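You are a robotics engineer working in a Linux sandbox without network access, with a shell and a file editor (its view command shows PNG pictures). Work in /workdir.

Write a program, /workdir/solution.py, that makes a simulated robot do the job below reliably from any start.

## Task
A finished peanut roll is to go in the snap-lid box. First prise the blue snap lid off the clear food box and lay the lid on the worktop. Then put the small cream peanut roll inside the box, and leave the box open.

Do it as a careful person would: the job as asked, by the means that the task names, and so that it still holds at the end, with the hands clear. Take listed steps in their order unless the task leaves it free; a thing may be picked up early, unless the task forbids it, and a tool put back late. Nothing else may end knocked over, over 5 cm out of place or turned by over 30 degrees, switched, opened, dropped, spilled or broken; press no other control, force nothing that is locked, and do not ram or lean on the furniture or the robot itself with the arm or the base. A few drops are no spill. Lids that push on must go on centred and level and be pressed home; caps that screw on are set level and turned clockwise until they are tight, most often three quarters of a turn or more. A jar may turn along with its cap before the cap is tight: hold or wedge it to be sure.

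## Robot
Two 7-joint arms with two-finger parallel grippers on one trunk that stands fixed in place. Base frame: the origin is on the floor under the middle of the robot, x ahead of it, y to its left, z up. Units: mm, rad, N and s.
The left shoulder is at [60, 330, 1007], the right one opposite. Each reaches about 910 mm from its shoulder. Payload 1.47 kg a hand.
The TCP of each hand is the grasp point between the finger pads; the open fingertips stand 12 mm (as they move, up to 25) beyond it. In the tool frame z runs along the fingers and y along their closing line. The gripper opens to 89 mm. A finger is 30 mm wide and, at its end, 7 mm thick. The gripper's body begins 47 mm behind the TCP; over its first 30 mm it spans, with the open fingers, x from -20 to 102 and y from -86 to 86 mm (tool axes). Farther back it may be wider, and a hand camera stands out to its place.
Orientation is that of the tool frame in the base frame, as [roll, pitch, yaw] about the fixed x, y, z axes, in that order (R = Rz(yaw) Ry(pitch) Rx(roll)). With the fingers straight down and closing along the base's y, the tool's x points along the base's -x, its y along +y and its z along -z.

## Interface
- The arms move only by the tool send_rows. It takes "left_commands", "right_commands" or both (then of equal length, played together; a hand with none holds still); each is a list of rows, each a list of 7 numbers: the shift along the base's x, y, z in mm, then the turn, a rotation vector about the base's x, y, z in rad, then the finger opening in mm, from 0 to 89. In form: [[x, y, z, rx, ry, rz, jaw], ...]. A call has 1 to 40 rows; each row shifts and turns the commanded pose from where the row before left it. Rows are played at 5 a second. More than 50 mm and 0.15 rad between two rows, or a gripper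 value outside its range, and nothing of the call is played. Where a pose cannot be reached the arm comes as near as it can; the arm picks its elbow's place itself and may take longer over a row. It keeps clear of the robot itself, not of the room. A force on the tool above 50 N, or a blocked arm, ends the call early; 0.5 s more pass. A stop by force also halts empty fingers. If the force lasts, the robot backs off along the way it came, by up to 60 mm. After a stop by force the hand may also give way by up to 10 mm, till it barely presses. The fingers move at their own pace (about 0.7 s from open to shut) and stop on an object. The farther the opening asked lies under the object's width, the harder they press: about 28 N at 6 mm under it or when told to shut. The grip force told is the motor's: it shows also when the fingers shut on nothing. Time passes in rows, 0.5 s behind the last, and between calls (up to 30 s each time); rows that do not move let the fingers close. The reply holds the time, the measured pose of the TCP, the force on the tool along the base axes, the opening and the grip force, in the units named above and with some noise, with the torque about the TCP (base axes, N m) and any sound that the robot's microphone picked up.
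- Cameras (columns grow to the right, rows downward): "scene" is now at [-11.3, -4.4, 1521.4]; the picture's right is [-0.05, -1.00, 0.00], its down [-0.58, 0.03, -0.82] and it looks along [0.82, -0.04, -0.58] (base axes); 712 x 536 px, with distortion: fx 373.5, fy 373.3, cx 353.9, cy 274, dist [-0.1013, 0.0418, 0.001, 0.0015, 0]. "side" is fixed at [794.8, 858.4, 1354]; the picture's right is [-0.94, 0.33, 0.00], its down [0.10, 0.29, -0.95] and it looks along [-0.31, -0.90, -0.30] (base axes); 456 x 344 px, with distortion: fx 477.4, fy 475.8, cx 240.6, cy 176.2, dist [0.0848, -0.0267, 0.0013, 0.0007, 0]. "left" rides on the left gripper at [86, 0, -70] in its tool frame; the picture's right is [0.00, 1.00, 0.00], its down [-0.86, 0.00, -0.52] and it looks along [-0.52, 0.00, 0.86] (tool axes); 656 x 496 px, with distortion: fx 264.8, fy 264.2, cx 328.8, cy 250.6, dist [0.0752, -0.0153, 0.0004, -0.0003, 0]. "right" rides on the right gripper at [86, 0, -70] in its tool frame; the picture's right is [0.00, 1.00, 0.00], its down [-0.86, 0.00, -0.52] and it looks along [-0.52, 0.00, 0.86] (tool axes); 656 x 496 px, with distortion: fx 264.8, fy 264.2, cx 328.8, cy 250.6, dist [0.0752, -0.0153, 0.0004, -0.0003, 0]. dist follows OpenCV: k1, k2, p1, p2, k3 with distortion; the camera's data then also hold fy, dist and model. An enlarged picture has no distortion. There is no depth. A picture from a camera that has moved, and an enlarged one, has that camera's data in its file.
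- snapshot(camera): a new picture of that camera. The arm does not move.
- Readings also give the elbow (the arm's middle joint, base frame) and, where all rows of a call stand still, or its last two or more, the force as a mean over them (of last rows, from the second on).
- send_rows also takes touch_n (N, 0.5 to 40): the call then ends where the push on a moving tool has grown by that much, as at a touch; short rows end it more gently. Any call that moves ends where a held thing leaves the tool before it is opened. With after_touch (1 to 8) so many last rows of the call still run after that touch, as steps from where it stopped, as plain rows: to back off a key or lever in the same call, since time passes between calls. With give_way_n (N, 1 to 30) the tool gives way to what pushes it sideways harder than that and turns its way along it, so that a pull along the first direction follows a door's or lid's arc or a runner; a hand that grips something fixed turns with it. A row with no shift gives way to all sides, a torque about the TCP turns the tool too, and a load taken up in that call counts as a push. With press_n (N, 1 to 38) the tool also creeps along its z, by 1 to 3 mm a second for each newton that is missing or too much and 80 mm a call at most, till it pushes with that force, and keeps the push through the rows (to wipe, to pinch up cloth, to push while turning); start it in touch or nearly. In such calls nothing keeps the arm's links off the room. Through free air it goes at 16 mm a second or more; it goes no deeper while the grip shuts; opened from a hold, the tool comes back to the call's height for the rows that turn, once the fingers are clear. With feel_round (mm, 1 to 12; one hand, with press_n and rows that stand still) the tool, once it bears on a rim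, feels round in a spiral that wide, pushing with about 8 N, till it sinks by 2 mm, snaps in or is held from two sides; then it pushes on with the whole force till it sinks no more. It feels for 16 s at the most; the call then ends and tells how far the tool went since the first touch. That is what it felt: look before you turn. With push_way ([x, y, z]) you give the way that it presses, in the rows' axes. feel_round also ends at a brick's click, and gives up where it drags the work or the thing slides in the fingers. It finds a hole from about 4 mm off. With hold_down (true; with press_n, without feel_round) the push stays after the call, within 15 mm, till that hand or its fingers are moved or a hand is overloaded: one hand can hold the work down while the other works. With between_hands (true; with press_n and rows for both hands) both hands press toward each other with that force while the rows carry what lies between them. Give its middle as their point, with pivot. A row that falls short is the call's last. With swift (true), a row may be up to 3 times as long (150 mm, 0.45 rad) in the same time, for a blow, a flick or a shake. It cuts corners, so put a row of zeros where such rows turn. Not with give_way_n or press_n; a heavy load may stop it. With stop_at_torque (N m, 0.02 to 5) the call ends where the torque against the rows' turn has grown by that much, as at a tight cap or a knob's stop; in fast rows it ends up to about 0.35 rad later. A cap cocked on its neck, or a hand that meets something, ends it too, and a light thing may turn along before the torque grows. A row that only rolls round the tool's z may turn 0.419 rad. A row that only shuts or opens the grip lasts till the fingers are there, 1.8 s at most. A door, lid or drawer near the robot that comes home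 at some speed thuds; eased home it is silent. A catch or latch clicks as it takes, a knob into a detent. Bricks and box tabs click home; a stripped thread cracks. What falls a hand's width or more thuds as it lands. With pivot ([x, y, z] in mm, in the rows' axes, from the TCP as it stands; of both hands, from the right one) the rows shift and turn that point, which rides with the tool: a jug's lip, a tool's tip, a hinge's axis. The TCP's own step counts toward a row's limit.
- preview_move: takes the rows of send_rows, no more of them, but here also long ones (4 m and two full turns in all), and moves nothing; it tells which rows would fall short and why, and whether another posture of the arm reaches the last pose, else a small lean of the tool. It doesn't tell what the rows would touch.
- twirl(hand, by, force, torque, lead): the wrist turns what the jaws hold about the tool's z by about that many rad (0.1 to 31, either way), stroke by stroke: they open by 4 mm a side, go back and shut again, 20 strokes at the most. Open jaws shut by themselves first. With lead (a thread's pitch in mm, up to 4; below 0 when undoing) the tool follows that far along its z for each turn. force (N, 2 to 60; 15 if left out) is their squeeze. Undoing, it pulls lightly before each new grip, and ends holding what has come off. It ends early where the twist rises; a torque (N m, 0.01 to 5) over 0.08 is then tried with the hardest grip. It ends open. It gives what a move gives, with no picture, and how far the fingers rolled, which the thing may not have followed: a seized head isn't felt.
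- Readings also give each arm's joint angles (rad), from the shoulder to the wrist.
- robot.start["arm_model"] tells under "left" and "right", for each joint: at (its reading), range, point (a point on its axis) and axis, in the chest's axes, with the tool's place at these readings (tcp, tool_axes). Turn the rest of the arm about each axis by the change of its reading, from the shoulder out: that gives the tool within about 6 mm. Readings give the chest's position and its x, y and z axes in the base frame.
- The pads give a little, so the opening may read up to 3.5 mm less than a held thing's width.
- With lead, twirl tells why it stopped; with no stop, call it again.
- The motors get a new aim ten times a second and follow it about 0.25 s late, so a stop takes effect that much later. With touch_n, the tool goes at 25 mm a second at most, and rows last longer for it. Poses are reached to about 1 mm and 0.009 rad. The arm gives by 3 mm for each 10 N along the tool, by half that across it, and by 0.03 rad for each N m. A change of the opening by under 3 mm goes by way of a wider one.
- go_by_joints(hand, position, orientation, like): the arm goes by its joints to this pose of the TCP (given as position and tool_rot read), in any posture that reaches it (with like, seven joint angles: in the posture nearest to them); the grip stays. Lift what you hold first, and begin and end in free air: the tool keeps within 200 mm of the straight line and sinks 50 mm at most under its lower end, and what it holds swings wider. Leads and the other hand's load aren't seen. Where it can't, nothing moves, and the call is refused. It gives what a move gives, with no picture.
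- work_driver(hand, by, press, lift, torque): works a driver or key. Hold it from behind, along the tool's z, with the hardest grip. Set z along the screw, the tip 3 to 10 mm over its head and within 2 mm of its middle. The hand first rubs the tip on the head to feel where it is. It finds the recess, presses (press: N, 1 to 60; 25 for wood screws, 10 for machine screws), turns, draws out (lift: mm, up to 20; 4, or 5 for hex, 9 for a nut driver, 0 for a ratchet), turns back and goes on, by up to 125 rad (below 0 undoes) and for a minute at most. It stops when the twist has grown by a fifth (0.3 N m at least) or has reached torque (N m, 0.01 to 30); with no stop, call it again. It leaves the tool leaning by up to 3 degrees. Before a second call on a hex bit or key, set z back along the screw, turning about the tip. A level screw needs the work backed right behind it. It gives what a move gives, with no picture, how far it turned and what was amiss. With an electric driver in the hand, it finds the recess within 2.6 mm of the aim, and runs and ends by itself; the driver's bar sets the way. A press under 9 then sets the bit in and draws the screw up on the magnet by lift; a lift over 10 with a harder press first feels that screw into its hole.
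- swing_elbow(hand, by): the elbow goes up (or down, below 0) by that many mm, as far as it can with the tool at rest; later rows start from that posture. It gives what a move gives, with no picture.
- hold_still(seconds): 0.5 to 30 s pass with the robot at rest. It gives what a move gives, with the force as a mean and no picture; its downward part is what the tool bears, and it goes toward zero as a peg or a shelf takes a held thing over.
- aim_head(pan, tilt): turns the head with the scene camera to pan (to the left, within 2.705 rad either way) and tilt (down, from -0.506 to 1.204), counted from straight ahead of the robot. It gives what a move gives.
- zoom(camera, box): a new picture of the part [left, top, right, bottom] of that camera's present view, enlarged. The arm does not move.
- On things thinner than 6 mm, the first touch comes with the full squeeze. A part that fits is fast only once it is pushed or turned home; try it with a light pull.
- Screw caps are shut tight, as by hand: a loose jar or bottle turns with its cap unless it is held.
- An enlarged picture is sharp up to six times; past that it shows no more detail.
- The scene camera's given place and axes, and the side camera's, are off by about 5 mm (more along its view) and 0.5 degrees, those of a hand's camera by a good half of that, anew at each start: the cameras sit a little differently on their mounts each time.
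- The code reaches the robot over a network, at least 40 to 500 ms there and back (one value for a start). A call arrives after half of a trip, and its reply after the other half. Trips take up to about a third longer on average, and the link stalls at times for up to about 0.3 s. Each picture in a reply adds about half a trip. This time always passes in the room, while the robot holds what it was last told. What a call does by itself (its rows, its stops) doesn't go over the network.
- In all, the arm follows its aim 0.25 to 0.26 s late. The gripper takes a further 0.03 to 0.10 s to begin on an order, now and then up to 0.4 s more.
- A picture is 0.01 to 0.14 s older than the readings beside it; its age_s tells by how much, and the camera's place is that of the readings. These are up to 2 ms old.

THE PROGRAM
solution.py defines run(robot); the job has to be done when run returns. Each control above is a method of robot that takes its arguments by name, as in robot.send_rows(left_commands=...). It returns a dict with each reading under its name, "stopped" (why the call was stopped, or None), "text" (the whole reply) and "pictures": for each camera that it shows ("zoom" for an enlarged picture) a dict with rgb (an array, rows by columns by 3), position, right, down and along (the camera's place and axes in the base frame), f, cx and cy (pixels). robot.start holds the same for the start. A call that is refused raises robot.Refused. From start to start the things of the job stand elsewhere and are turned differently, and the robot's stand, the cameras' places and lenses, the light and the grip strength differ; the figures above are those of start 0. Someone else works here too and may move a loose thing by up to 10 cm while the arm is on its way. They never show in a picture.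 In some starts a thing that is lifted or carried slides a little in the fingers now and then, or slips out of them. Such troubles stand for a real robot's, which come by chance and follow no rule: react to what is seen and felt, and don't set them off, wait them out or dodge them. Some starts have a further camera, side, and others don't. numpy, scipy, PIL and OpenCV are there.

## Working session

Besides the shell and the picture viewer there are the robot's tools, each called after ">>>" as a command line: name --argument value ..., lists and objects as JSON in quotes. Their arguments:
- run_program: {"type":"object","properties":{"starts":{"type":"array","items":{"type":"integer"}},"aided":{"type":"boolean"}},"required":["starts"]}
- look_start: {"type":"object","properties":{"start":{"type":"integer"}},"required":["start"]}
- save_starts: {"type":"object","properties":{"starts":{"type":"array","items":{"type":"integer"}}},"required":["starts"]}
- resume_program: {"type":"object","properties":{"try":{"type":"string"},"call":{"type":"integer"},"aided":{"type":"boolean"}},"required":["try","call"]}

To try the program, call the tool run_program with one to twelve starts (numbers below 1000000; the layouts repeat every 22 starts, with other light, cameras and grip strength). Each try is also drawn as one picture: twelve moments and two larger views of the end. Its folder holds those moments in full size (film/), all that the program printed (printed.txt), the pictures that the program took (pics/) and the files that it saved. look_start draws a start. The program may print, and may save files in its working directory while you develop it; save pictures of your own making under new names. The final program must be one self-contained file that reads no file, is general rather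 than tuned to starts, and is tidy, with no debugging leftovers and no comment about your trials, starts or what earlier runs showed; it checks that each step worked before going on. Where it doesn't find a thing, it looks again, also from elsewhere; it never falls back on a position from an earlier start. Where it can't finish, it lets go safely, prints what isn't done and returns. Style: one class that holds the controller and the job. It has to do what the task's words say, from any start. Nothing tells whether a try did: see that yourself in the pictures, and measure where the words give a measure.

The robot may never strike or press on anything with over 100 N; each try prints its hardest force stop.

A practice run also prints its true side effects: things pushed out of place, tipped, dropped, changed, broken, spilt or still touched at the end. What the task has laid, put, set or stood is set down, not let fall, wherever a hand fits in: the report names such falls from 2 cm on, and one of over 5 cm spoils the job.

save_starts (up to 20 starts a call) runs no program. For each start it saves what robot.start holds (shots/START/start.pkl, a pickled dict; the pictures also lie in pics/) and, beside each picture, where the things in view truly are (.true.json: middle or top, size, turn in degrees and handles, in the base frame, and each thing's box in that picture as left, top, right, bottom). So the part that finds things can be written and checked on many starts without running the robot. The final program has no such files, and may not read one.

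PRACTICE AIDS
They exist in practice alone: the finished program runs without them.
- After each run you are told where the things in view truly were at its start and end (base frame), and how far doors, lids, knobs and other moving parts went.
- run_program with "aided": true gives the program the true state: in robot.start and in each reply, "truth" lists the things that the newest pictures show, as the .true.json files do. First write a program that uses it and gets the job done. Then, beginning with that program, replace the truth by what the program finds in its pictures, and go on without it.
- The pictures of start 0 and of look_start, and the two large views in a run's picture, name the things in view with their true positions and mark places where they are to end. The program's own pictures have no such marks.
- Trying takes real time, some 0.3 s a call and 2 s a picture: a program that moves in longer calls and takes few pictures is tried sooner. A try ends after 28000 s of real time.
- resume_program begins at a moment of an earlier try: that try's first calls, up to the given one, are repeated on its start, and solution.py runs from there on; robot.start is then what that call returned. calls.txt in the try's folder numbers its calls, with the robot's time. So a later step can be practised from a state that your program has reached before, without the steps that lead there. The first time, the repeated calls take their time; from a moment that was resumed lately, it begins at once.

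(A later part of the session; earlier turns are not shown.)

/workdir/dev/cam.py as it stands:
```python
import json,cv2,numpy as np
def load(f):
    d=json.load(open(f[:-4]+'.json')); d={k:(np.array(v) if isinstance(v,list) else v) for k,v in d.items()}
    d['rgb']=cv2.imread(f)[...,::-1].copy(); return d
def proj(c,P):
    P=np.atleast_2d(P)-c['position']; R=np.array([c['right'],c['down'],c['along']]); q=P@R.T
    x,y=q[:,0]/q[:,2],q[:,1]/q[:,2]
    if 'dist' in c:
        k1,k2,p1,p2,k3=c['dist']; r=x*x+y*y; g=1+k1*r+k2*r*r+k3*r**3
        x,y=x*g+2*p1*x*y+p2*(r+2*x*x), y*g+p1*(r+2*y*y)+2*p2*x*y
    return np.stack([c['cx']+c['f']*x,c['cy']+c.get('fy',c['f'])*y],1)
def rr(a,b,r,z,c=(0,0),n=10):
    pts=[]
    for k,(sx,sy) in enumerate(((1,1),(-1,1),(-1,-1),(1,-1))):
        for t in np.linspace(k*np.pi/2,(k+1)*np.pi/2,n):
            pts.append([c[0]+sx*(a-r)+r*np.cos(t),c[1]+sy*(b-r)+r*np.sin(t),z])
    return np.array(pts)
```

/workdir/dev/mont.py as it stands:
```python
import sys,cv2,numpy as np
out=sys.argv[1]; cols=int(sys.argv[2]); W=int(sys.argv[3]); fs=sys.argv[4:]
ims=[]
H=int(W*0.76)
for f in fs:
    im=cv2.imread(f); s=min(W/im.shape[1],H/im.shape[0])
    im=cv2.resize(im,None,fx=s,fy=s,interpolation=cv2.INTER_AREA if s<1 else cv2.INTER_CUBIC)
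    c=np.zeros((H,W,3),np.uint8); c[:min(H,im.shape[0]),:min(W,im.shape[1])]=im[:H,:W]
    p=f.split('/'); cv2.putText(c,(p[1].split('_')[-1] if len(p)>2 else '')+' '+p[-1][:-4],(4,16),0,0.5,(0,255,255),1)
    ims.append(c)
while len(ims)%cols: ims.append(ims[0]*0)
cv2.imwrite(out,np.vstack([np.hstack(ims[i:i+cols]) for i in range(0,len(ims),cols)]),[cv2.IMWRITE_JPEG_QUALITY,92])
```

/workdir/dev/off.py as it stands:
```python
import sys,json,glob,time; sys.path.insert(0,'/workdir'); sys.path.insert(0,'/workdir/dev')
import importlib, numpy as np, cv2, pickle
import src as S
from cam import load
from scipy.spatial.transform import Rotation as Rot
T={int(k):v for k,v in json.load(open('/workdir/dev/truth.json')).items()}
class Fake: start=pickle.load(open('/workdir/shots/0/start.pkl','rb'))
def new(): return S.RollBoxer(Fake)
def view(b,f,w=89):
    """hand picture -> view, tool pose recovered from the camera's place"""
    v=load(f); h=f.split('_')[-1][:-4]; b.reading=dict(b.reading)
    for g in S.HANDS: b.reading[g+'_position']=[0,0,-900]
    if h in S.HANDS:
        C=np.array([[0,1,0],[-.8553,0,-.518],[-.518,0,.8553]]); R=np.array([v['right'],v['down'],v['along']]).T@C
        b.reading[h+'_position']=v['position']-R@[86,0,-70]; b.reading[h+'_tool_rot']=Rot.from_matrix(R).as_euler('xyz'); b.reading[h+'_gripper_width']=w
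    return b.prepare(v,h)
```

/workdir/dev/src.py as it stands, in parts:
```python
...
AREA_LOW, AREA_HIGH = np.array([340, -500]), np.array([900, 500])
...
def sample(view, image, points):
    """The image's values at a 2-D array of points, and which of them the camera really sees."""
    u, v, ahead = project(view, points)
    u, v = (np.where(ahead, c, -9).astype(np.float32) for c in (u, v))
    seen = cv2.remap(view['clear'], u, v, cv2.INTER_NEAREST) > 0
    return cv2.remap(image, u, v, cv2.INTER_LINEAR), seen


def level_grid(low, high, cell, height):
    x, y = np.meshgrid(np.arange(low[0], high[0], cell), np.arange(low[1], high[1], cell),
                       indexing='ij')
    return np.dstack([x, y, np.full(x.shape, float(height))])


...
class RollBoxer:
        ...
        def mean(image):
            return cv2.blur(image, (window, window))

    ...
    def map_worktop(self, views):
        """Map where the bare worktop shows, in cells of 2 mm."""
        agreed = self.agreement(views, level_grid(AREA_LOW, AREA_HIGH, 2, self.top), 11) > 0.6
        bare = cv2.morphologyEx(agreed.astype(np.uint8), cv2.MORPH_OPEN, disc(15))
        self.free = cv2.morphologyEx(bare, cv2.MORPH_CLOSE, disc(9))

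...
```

```bash
cd /workdir && cat > dev/lg.py <<'E'
import sys,re
f=sys.argv[1]; a=int(sys.argv[2]) if len(sys.argv)>2 else 0; b=int(sys.argv[3]) if len(sys.argv)>3 else 99999; full=len(sys.argv)>4
n=0; out=[]
for l in open(f'/workdir/runs/{f}/log.txt'):
    l=l.rstrip(); m=re.match(r'(\d+) ',l)
    if m: n=int(m[1])
    if not a<=n<=b: continue
    l=l.replace('the force on the tool changed by as much as was asked; the commanded pose now lies o','TOUCH@').replace('dropped peanut ','').replace('.0,',',').replace('.0]',']')
    l=re.sub(r'TOUCH@.*?(\[|$)',r'TOUCH \1',l).replace("{'touch_n': ",'{t').replace("{'press_n': ",'{p')
    if l.startswith('  >'):
        if 'find_' not in l and 'calib' not in l and 'spot' not in l and 'choose' not in l: out.append(l)
    elif not m: out.append(l.strip() if 'TRUTH' not in l else '    T'+l.split('TRUTH')[1])
    elif full or ('stopped' in l and 'TOUCH' not in l) or 'heard' in l or "['" in l: out.append(l)
print('\n'.join(x[:250] for x in out))
E
python3 dev/lg.py 013_start17 | head -120
```

```text
    T 1 food box [527, -50, 900] 0.0 0
    T 1 roll [507, 35, 875] -179.0 6
    T 1 lid [527, -50, 929] 0.0 0
< calibrate None
top 870.8076151889663 {'left': [3.2308, -0.4561, -2.3723, 0.001, -0.0022, -0.0025], 'right': [0.4375, -2.7226, -2.157, -0.0042, 0.0008, -0.0021]}
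< find_lid [526.5, -47.1, 0, 53]
< find_roll [506.9, 35.9, 5]
  > hold_box
< find_lid [527.7, -48.9, 0.5, 52]
< find_lid [527.9, -49.7, -0.5, 52]
    T 22 food box [528, -49, 900] 0.0 0
    T 22 lid [528, -49, 929] 0.0 0
< hold_box True
  > prise
< find_lid [527.6, -47, 0, 52]
    T 38 food box [528, -49, 901] 0.0 0
    T 38 lid [528, -49, 930] 0.0 0
40 send 66.6 l [507.4, 22.5, 919.1] F[0.7, 0.3, -1.3] w0.0/22.3   ['heard: pop']
    T 40 food box [528, -49, 900] 0.0 0
    T 40 lid [527, -50, 932] 0.0 2
    T 41 lid [527, -49, 931] 0.0 0
< prise True
< find_lid [527.1, -46.9, -0.5, 54]
< find_roll [505.4, 35.6, 6]
  > carry_lid
< find_lid [527.8, -46.8, -0.5, 54]
< lid_spot [575.8, -277.2, -0.5, 9.5]
    T 62 food box [528, -46, 900] -1.0 0
    T 62 lid [528, -46, 931] -1.0 0
    T 64 lid [528, -46, 950] -1.0 1
    T 65 lid [527, -156, 950] -1.0 0
    T 66 lid [576, -276, 951] -1.0 0
    T 67 lid [577, -276, 895] -2.0 1
    T 68 lid [577, -277, 889] -2.0 1
    T 69 lid [577, -277, 888] -2.0 0
< carry_lid None
< find_lid [577.3, -274.2, -1.5, 10.5]
< find_roll [506, 37, 0]
< find_lid [577.1, -274.3, -1.5, 11.5]
< find_roll [506, 37, 0]
< find_box [527.3, -42.8, -3]
  > pick_roll
< choose_grasp (np.float64(71.158818954867), 'left', 37, (90, 0, 0))
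< find_roll [508.3, 36.1, 7]
< find_roll [508.8, 35.7, 5]
  > pinch
    T 101 roll [509, 35, 875] -178.0 6
    T 103 roll [509, 35, 875] -177.0 7
106 send 164.7 l [509, 35, 894.9] F[0.26, 0.07, 2.61] w35.4/1.0  stopped in row 4 (left hand): the held thing left the tool; the commanded pose is now the measured one
    T 106 roll [509, 35, 875] -177.0 6
< pinch False
< pick_roll None
< find_lid [577, -274.4, -1.5, 10.5]
< find_roll [508, 37, 0]
< find_box [527.3, -44.3, -1]
  > pick_roll
< choose_grasp (np.float64(71.15529332383464), 'left', 37, (90, 0, 0))
< find_roll [508.3, 36.2, 9]
< find_roll None
< pick_roll None
< find_lid [576.8, -274.2, -1.5, 10.5]
< find_roll [486.2, 246.5, 36]
< find_box [527.3, -43.8, -2]
  > pick_roll
< choose_grasp (np.float64(-2.540407522705375), 'left', 12, (0, 0, 0))
< find_roll [487.4, 280.5, 31]
< pick_roll None
< find_lid [577.3, -274.4, -1, 10.5]
< find_roll [486, 248.8, 42]
< find_box [527.3, -44.3, -2]
  > pick_roll
< choose_grasp (np.float64(-1.277474925166545), 'left', 12, (0, 0, 0))
< find_roll None
< pick_roll None
< find_lid [577.2, -274.2, -1, 10.5]
< find_roll [817.9, -470.5, 10]
< find_box [527.8, -44.3, -1]
  > pick_roll
< choose_grasp (np.float64(66.528164196153), 'right', 12, (0, 24, 0))
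< pick_roll None
< find_lid [577.2, -274.2, -1, 10.5]
< find_roll None
< find_roll [491.4, -242.7, -90]
< find_box [527.3, -43.8, -1.5]
  > pick_roll
< choose_grasp (np.float64(387.86480984148733), 'right', 37, (90, -16, 0))
< find_roll [527.1, -209.6, -90]
< pick_roll None
< find_lid [577.5, -273.8, -1, 10.5]
< find_roll [820, -469.2, 16]
< find_box [527.8, -43.3, -2]
  > pick_roll
< choose_grasp (np.float64(69.67540124596117), 'right', 12, (0, 24, -6))
< pick_roll None
< find_lid [577.2, -273.9, -1, 10.5]
< find_roll [820, -469.2, 16]
< find_box [527.8, -43.8, -2]
  > pick_roll
< choose_grasp (np.float64(89.85207643109283), 'right', 12, (0, 24, -12))
< pick_roll None
  > let_go
< let_go None
```

View /workdir/runs/013_start17/film.png

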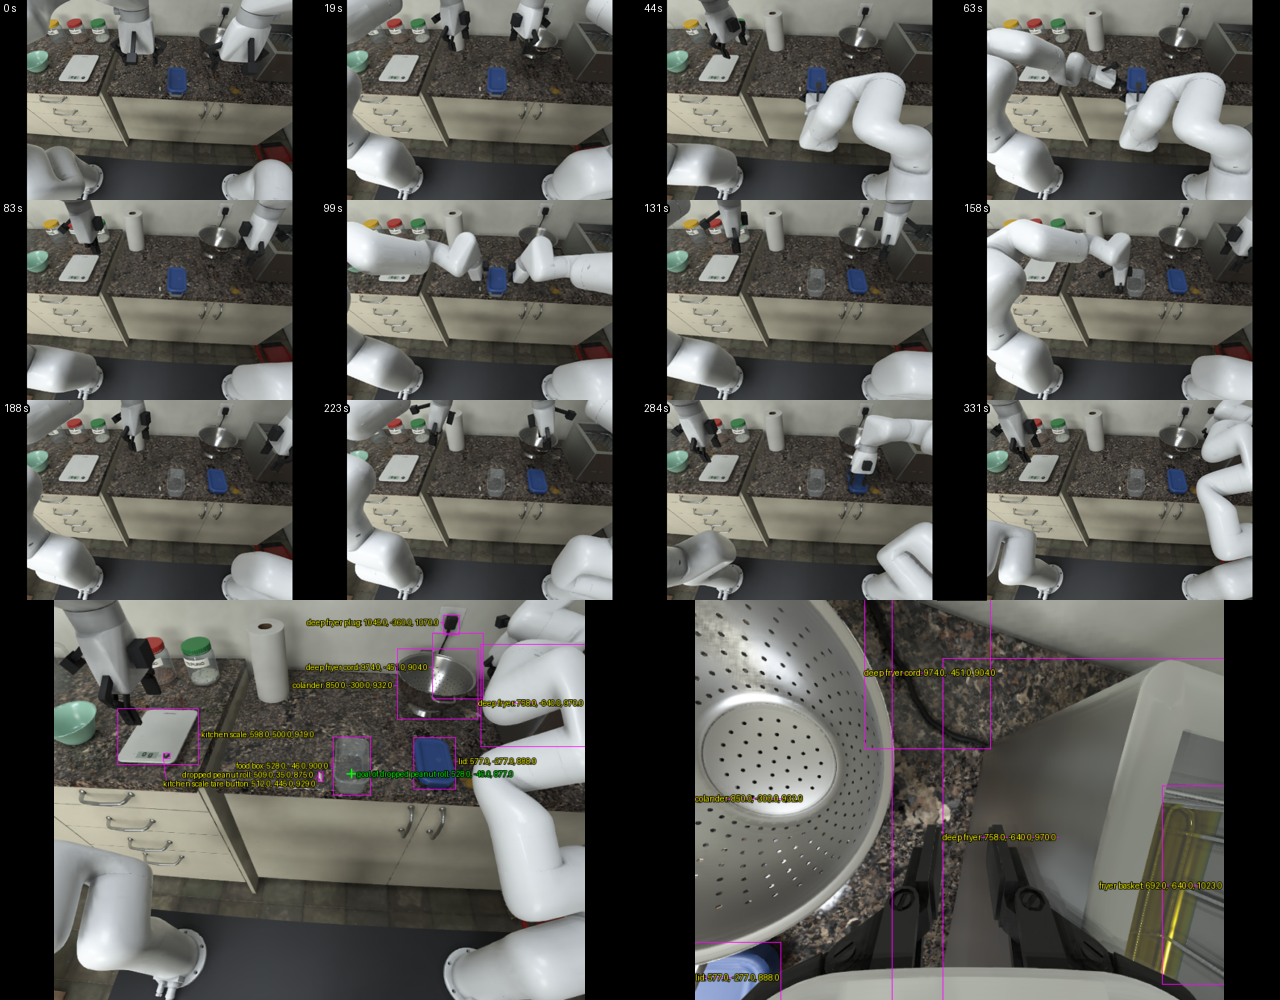

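```bash
cd /workdir && python3 dev/lg.py 013_start17 97 113 1 | cut -c1-150; echo; python3 dev/lg.py 013_start0 60 135 | grep -v "find_lid"| cut -c1-150 | head -60; echo; python3 dev/lg.py 013_start2 55 300 | cut -c1-150| head -70
```

```text
97 send 151.1 l [508.6, 37.4, 908.2] F[-0.1, 0, 0.2] w52.8/0.0
98 send 152.1 l [508.8, 36, 908.6] F[0.1, -0.4, -0.4] w52.8/0.0
99 send 155.2 l [508.8, 35.3, 892.9] F[0.9, 1.7, 0.9] w52.8/0.0 {t2} stopped in row 13 (left hand): TOUCH 
100 send 156.0 l [509, 34.9, 894.2] F[0.5, 0.2, 0.7] w43.4/0.3
  > pinch
101 send 157.6 l [509.1, 34.9, 894.6] F[0.79, 0.33, 1.08] w37.9/0.4
    T 101 roll [509, 35, 875] -178.0 6
102 send 158.9 l [509.1, 34.9, 894.6] F[0.71, -0.16, 1.11] w37.9/0.5
103 send 160.3 l [508.9, 34.9, 894.7] F[0.28, 0.27, 1.65] w36.5/0.9
    T 103 roll [509, 35, 875] -177.0 7
104 send 161.7 l [508.8, 34.8, 894.7] F[0.5, 0.19, 1.36] w36.5/1.3
105 send 163.0 l [508.8, 34.8, 894.7] F[0.71, 0.17, 1.34] w36.5/1.0
106 send 164.7 l [509, 35, 894.9] F[0.26, 0.07, 2.61] w35.4/1.0  stopped in row 4 (left hand): the held thing left the tool; the commanded pose is now
    T 106 roll [509, 35, 875] -177.0 6
107 send 166.1 l [508.9, 34.9, 894.9] F[0.79, 0.15, 1.06] w35.4/0.6
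108 send 167.6 l [509, 34.9, 895] F[0, -0.08, 0.63] w34.3/1.1
109 send 169.0 l [509, 34.8, 895] F[-0.52, 0.29, 2.12] w34.2/1.1
110 send 170.6 l [509, 34.9, 895] F[0.27, 0.01, 1.02] w33.4/1.1
< pinch False
111 send 172.3 l [508.9, 34.8, 894.5] F[0.11, -0.08, 0.05] w53.1/0.1
< pick_roll None
112 send 173.7 l [507.1, 34.3, 1021.8] F[0.3, 1.1, -0.8] w53.1/0.1 r [450.1, -379.3, 1141.8] F[-0.6, -0.7, 0.1] w89.0/0.1
113 send 176.2 l [500.2, 300.3, 1142.2] F[0.4, 0.3, -0.5] w88.8/0.1 r [499.2, -298.9, 1141.8] F[-0.6, -0.6, -1.9] w89.0/0.0

    T 60 food box [600, -178, 900] 0.0 0
    T 60 lid [600, -178, 931] 0.0 0
    T 61 food box [601, -178, 900] 0.0 0
    T 61 lid [602, -178, 931] -1.0 0
    T 62 lid [602, -178, 952] 0.0 1
    T 63 lid [602, -68, 952] 0.0 1
    T 64 lid [661, 2, 952] 1.0 0
    T 65 lid [662, 2, 897] 1.0 0
    T 66 lid [663, 2, 889] 1.0 1
    T 67 lid [662, 2, 888] 0.0 0
< carry_lid None
< find_roll [510.7, 70.8, -68]
< find_roll [510.1, 71.2, -72]
< find_box [601.9, -178.3, 0]
  > pick_roll
< choose_grasp (np.float64(0.9123716172128535), 'left', 12, (180, 0, 0))
< find_roll [511.5, 69.8, -67]
< find_roll [511.5, 69.6, -68]
  > pinch
    T 101 roll [511, 70, 875] 112.0 7
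103 send 194.4 l [510.6, 69.6, 896.2] F[-0.22, -0.18, -0.18] w9.7/0.1  stopped in row 4 (left hand): the held thing left the tool; the commanded pose 
    T 103 roll [510, 70, 875] 112.0 6
    T 106 roll [510, 70, 875] 112.0 8
< pinch True
    T 107 roll [510, 71, 890] 112.0 8
< pick_roll left
  > put_in_box
    T 108 roll [532, 8, 890] 112.0 8
    T 109 roll [534, 8, 954] 112.0 8
    T 110 roll [596, -169, 959] 90.0 21
    T 111 roll [596, -170, 959] 90.0 21
< find_box [601.4, -181.3, 0]
    T 112 roll [594, -175, 959] 90.0 21
    T 113 roll [607, -186, 896] 90.0 21
    T 114 roll [610, -187, 884] 90.0 21
    T 115 roll [611, -189, 879] 91.0 6
< put_in_box True
  > roll_in_box
< find_roll None
< find_roll None
< roll_in_box False
< find_roll [488.4, 245.9, 36]
< find_box [601.9, -178.3, 0]
  > pick_roll
< choose_grasp (np.float64(-2.0066037863814348), 'left', 12, (0, 0, 0))

< find_lid [649.5, 44.8, 0.5, 54]
< lid_spot [621.2, -155.4, 0.5, 9.5]
    T 61 food box [653, 45, 900] 1.0 0
    T 61 lid [653, 45, 931] 0.0 0
    T 62 lid [653, 45, 931] 1.0 0
    T 63 lid [653, 45, 951] 1.0 1
    T 64 lid [654, -64, 951] 0.0 1
    T 65 lid [625, -155, 951] 0.0 0
    T 66 lid [625, -155, 896] -1.0 1
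    T 67 lid [625, -155, 889] 0.0 1
    T 68 lid [625, -155, 888] 0.0 0
< carry_lid None
< find_lid [624.2, -154.9, -0.5, 10.5]
< find_roll [702, 323, 0]
< find_lid [623.5, -154.1, 0, 11.5]
< find_roll None
< find_roll None
< find_lid [623.5, -154.1, 0, 11.5]
< find_roll [699.5, 323.5, 0]
< find_box [651.5, 44.3, -1]
  > pick_roll
< choose_grasp (np.float64(17.244910593630877), 'left', 12, (0, 0, 0))
< find_roll [703.8, 328.3, 34]
< find_roll [699.8, 323.7, 0]
  > pinch
    T 112 roll [702, 324, 875] 0.0 6
    T 114 roll [701, 324, 875] 0.0 8
< pinch True
    T 115 roll [701, 324, 890] 0.0 8
    T 116 roll [701, 324, 878] 0.0 8
    T 117 roll [701, 324, 875] 1.0 6
< pick_roll None
< find_lid [623.6, -154.2, 0, 11.5]
< find_roll [598.8, -69.3, 71]
< find_box [651, 44.8, 1]
  > pick_roll
< choose_grasp (np.float64(0.8582463911445883), 'right', 12, (180, 0, 0))
< find_roll [597.9, -73.2, 70]
< find_roll [598, -73.7, 70]
  > pinch
< pinch False
< pick_roll None
< find_lid [624, -154.6, 0, 10.5]
< find_roll None
< find_roll None
< find_lid [623.3, -154.1, -0.5, 11.5]
< find_roll [697.6, 325, -4]
< find_box [651, 44.8, 0]
  > pick_roll
< choose_grasp (np.float64(16.643417022130954), 'left', 12, (0, 0, 0))
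< find_roll [701.4, 327.7, 40]
< find_roll [700.3, 322.9, 0]
  > pinch
    T 185 roll [701, 323, 875] 0.0 6
    T 189 roll [701, 323, 875] 0.0 7
    T 190 roll [701, 323, 875] 0.0 14
< pinch True
    T 191 roll [702, 323, 891] 0.0 14
< pick_roll left
  > put_in_box
    T 192 roll [673, 170, 890] 0.0 14
    T 193 roll [673, 170, 952] 0.0 14
    T 194 roll [650, 44, 953] -90.0 14
    T 195 roll [650, 44, 954] -90.0 14
< find_box [650.5, 46.3, -1]
    T 196 roll [651, 46, 955] -89.0 14
    T 197 roll [651, 46, 891] -89.0 14
    T 198 roll [651, 45, 880] -89.0 14
    T 199 roll [652, 45, 879] -89.0 6
< put_in_box True
```

```bash
cd /workdir && for a in "013_start0 96 116" "013_start2 106 118" "013_start2 180 200"; do python3 dev/lg.py $a 1 | grep "^[0-9]" | sed 's/ send//; s/stopped in row//' | cut -c1-100; echo; done; cd runs; ls 013_start2/pics/*zoom.png 013_start0/pics/*zoom.png 013_start17/pics/*zoom.png | wc -l; cd ..; python3 dev/mont.py dev/m.jpg 6 320 $(ls runs/013_start2/pics/*zoom.png | head -8) $(ls runs/013_start0/pics/*zoom.png | head -8) $(ls runs/013_start17/pics/*zoom.png | head -8)
```

```text
96 182.9 l [510.9, 69.7, 895.2] F[0.3, 0.2, -0.5] w27.8/0.4 {t2}  14 (left hand): TOUCH 
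97 184.0 l [510.7, 69.7, 896.2] F[0, -0.2, -0.3] w17.5/0.0
98 186.2 l [510.7, 69.7, 896.3] F[0.02, 0.11, 0.06] w12.9/0.1
99 187.9 l [510.7, 69.7, 896.3] F[0.03, -0.27, 0.09] w12.9/0.1
100 189.5 l [510.7, 69.7, 896.3] F[-0.01, -0.08, 0.29] w12.9/0.0
101 191.1 l [510.7, 69.7, 896.3] F[0.11, -0.14, -0.04] w10.9/0.7
102 192.8 l [510.7, 69.7, 896.3] F[0.01, 0.13, 0.17] w10.9/0.7
103 194.4 l [510.6, 69.6, 896.2] F[-0.22, -0.18, -0.18] w9.7/0.1   4 (left hand): the held thing lef
104 196.1 l [510.7, 69.7, 896.2] F[-0.01, 0.01, -0.06] w9.7/0.4
105 197.7 l [510.7, 69.7, 896.2] F[-0.07, -0.24, -0.03] w9.7/0.5
106 199.6 l [510.7, 69.6, 896.2] F[0.13, -0.13, 0.05] w7.6/10.9
107 201.2 l [510.7, 70.6, 911.7] F[-0.8, 0.8, -0.3] w7.6/10.3
108 203.1 l [532.8, 7, 911.9] F[0.5, 0, 0.3] w7.6/10.5
109 205.7 l [534.2, 7.6, 975.3] F[0.3, -0.7, 0.1] w7.6/10.7
110 208.1 l [591.9, -167.7, 979.8] F[0.1, -0.5, 0.3] w7.6/10.4
112 210.0 l [589.9, -173.5, 980.3] F[0.2, -0.1, 0.2] w7.6/10.6
113 213.4 l [602.6, -184.3, 917.2] F[-0.5, -1.3, -0.8] w7.6/10.0 {t3}
114 216.0 l [605.4, -185.6, 904.8] F[0.1, -0.3, -1.1] w7.6/10.6 {t2}
115 217.9 l [605.3, -185.7, 905] F[0.12, 0.11, 0.07] w17.0/0.1
116 220.3 l [588.9, -176.1, 981.5] F[-1.6, -0.4, -0.3] w17.0/0.0

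106 161.5 l [699.5, 324, 912.5] F[-0.9, -0.3, -0.4] w27.6/0.1
107 164.9 l [699.8, 324.3, 895] F[0.3, -0.3, 0.9] w27.6/0.1 {t2}  14 (left hand): TOUCH 
108 165.7 l [699.4, 324.3, 896.2] F[0, -0.1, 0.1] w17.8/0.0
109 167.1 l [699.5, 324.3, 896.3] F[-0.09, -0.08, 0.12] w12.5/0.0
110 168.4 l [699.5, 324.3, 896.3] F[-0.15, 0.01, -0.15] w12.5/0.1
111 169.8 l [699.5, 324.3, 896.3] F[0.1, 0.01, 0.29] w12.5/0.0
112 171.2 l [699.5, 324.3, 896.3] F[0.18, -0.04, -0.2] w11.7/0.0
113 172.5 l [699.5, 324.3, 896.3] F[0.19, 0.05, -0.04] w10.9/0.7
114 173.9 l [699.5, 324.3, 896.3] F[0.13, -0.22, -0.27] w10.2/1.8
115 175.2 l [699.3, 324.3, 911.6] F[-0.1, 0, -0.5] w10.2/0.6
116 177.4 l [699.3, 324.6, 899.8] F[-0.4, 0.6, -0.1] w10.2/1.7 {t2}
117 179.0 l [699.4, 324.6, 899.8] F[-0.08, 0.17, 0.07] w18.5/0.0
118 179.9 l [699.9, 323.5, 911.4] F[-0.2, -0.1, 0.5] w18.5/0.1

180 266.6 l [696.7, 324.6, 911.1] F[0.7, 0.5, 0] w27.6/0.0
181 267.6 l [699.2, 322.8, 913.8] F[-0.1, 0.4, 0.2] w27.6/0.1
182 268.5 l [700.9, 323.2, 913] F[-0.5, 0.2, 0.1] w27.6/0.1
183 272.0 l [700.1, 322.9, 895.4] F[-0.4, -0.4, 0.6] w27.6/0.1 {t2}  14 (left hand): TOUCH 
184 272.8 l [700.1, 322.8, 896.4] F[0.4, 0.5, 0.8] w17.7/0.1
185 274.4 l [700.2, 322.8, 896.6] F[-0.19, 0.02, -0.1] w13.0/0.1
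186 275.7 l [700.2, 322.8, 896.6] F[0.22, -0.3, -0.23] w13.0/0.0
187 277.1 l [700.2, 322.8, 896.6] F[-0.05, -0.14, -0.09] w11.9/0.1
188 278.4 l [700.2, 322.8, 896.6] F[-0.04, 0.11, -0.05] w11.9/0.1
189 279.8 l [700.2, 322.8, 896.6] F[0.07, 0.07, -0.17] w11.0/0.5
190 281.4 l [700.2, 322.8, 896.6] F[0.2, 0.34, 0.17] w9.3/7.3
191 282.7 l [700.4, 323.2, 912.1] F[-0.4, -0.3, 0.3] w9.3/7.8
192 285.5 l [672.1, 170.3, 911.7] F[0, 0.3, 0.4] w9.3/7.2
193 287.1 l [672.3, 170, 973.8] F[-0.1, 0.1, -0.9] w9.3/7.5
194 290.9 l [649.9, 45, 974.8] F[0, 0.7, -0.2] w9.3/7.0
196 292.1 l [650.4, 47, 976.2] F[0.1, 0.3, 0.4] w9.3/7.2
197 295.2 l [650.5, 47.3, 912.3] F[-0.4, 0.4, -0.5] w9.3/7.9 {t3}
198 297.4 l [650.6, 46.5, 901] F[0, 0.5, 0] w9.3/7.5 {t2}
199 298.9 l [650.6, 46.6, 900] F[-0.02, 0.03, 0.15] w18.4/0.1
200 301.1 l [650.2, 46.6, 976.9] F[-0.4, -0.8, 0.5] w18.4/0.0

24
```

View /workdir/dev/m.jpg

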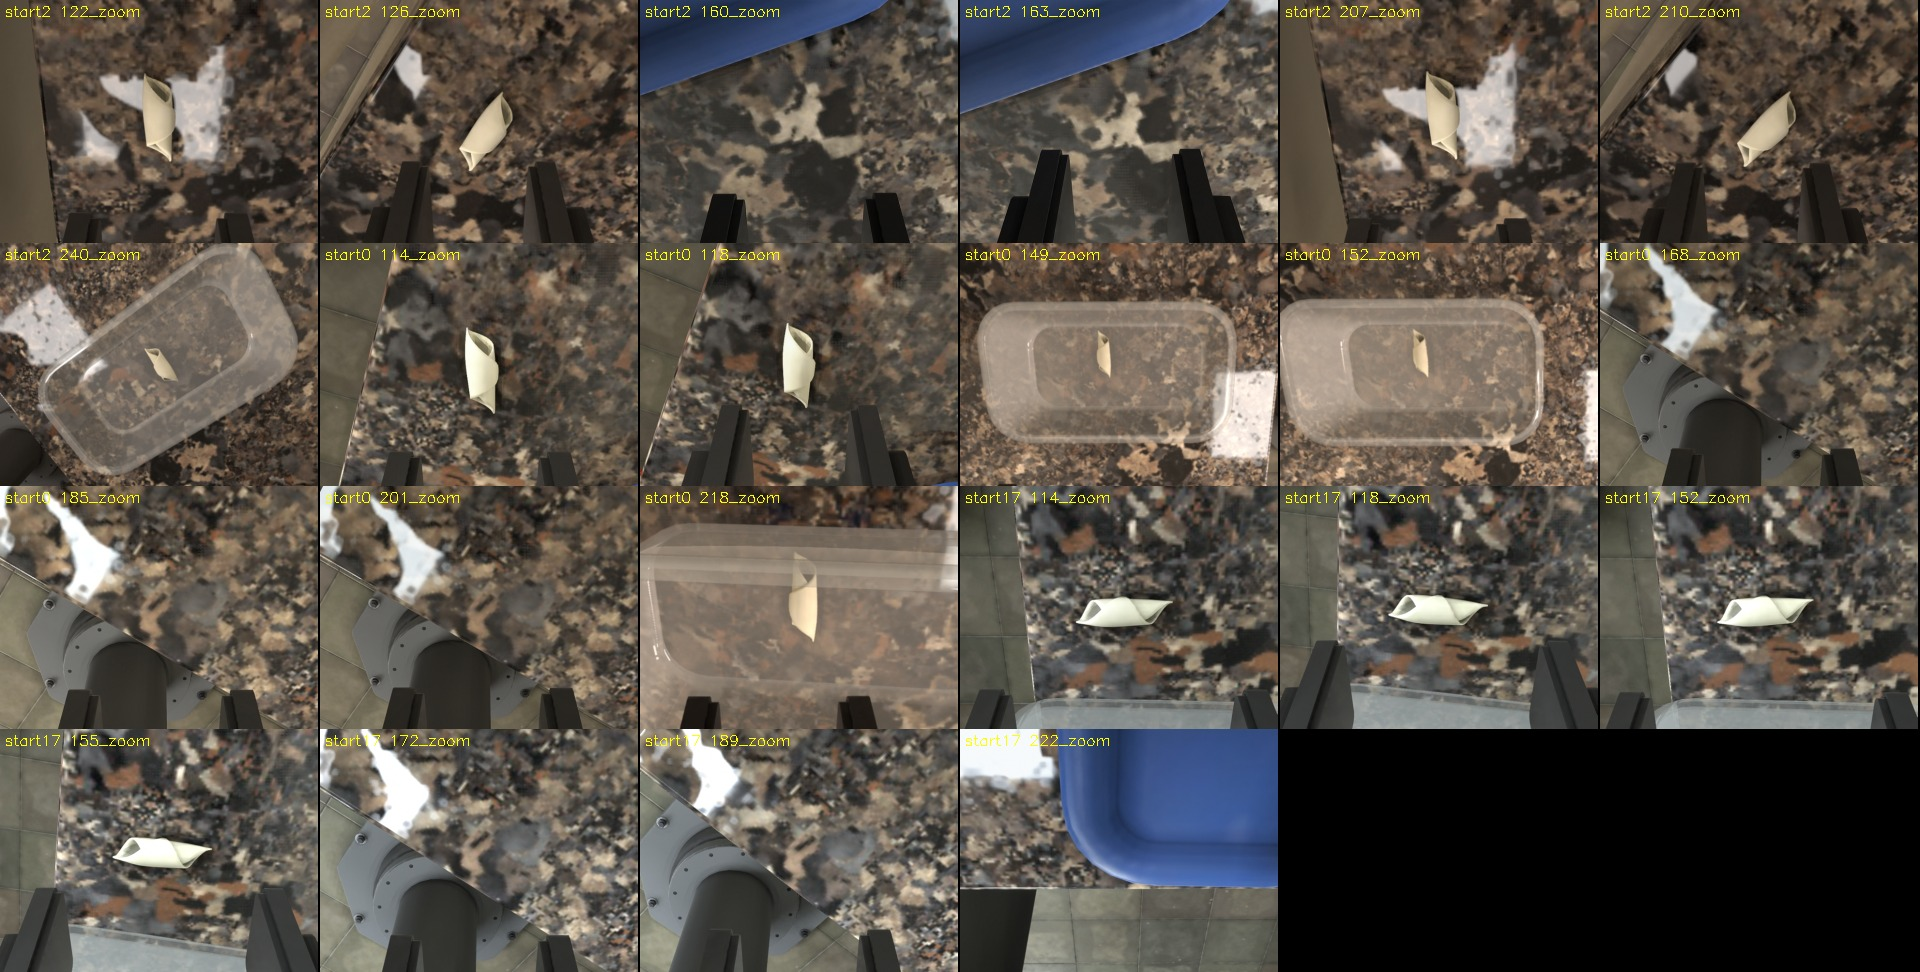

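```bash
cd /workdir/dev && cat > t9.py <<'E'
from off import *
from src import *
def rd(s,n,k): return load(glob.glob(f'/workdir/runs/013_start{s}/pics/{n:03d}_{k}*.png')[0])
ims=[]
for s,n in ((2,122),(2,126),(2,160),(2,240),(0,114),(0,149),(0,168),(17,114),(17,155)):
    z=rd(s,n,'z'); w=rd(s,n-1,'[lr]')
    H,W=z['rgb'].shape[:2]; u,v=np.meshgrid(np.arange(0,W,4),np.arange(0,H,4))
    P=z['position']+100*(z['along']+((u-z['cx'])/z['f'])[...,None]*z['right']+((v-z['cy'])/z['f'])[...,None]*z['down'])
    w['clear']=np.ones(w['rgb'].shape[:2],np.uint8); c,m=sample(w,w['rgb'].astype(np.float32),P)
    fs=sorted(f for f in glob.glob(f'/workdir/runs/013_start{s}/pics/*.png') if '/000_' not in f)[:6]
    b=new(); b.top=870.5; V=[view(b,f) for f in fs]; b.map_worktop(V); g=level_grid(AREA_LOW,AREA_HIGH,2,870.5); ref={}
    for q in V:
        cc,mm=sample(q,q['rgb'],g); ref.setdefault(q['camera'],[]).append(cc[mm&(b.free>0)].mean(0))
    cam='left' if glob.glob(f'/workdir/runs/013_start{s}/pics/{n-1:03d}_left.png') else 'right'
    print(s,n,z['rgb'].shape,'zoom mean',z['rgb'].mean((0,1)).round(),'wide',c.mean((0,1)).round(),'ref',np.round(ref[cam]).tolist())
    r=np.mean(ref[cam],0); x=cv2.GaussianBlur(z['rgb'].astype(np.float32),(0,0),2)/r
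    L=x[...,1]; ge=np.log(x[...,1]+.02)-.5*np.log((x[...,0]+.02)*(x[...,2]+.02)); br=np.log((x[...,2]+.02)/(x[...,0]+.02))
    t=lambda a,lo,hi: cv2.resize(cv2.applyColorMap(np.uint8(np.clip((a-lo)/(hi-lo),0,1)*255),cv2.COLORMAP_JET)*((L>1.4)[...,None] if lo<0 else 1).astype(np.uint8) if lo<0 else cv2.applyColorMap(np.uint8(np.clip((a-lo)/(hi-lo),0,1)*255),cv2.COLORMAP_JET),(215,161))
    ims.append(np.vstack([t(L,0,3.2),t(ge,-.05,.1),t(br,-.2,.3)]))
cv2.imwrite('m.jpg',np.hstack(ims))
E
python3 t9.py
```

```text
2 122 (502, 656, 3) zoom mean [89. 78. 67.] wide [72. 63. 54.] ref [[59.0, 52.0, 48.0], [72.0, 63.0, 59.0], [61.0, 54.0, 49.0]]
2 126 (502, 656, 3) zoom mean [83. 70. 59.] wide [62. 53. 44.] ref [[59.0, 52.0, 48.0], [72.0, 63.0, 59.0], [61.0, 54.0, 49.0]]
2 160 (502, 656, 3) zoom mean [73. 71. 70.] wide [87. 84. 83.] ref [[77.0, 73.0, 70.0], [82.0, 77.0, 73.0], [94.0, 89.0, 85.0]]
2 240 (502, 656, 3) zoom mean [108.  97.  86.] wide [88. 78. 69.] ref [[59.0, 52.0, 48.0], [72.0, 63.0, 59.0], [61.0, 54.0, 49.0]]
0 114 (502, 656, 3) zoom mean [90. 81. 69.] wide [74. 67. 57.] ref [[64.0, 57.0, 49.0], [63.0, 56.0, 48.0], [73.0, 67.0, 61.0]]
0 149 (502, 656, 3) zoom mean [127. 111.  96.] wide [139. 121. 105.] ref [[104.0, 87.0, 75.0], [100.0, 84.0, 71.0], [122.0, 103.0, 87.0]]
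0 168 (502, 656, 3) zoom mean [88. 81. 71.] wide [64. 59. 51.] ref [[64.0, 57.0, 49.0], [63.0, 56.0, 48.0], [73.0, 67.0, 61.0]]
17 114 (502, 656, 3) zoom mean [90. 86. 79.] wide [68. 65. 59.] ref [[75.0, 76.0, 78.0], [71.0, 70.0, 70.0], [71.0, 70.0, 70.0]]
17 155 (502, 656, 3) zoom mean [101.  98.  91.] wide [63. 61. 56.] ref [[75.0, 76.0, 78.0], [71.0, 70.0, 70.0], [71.0, 70.0, 70.0]]
```

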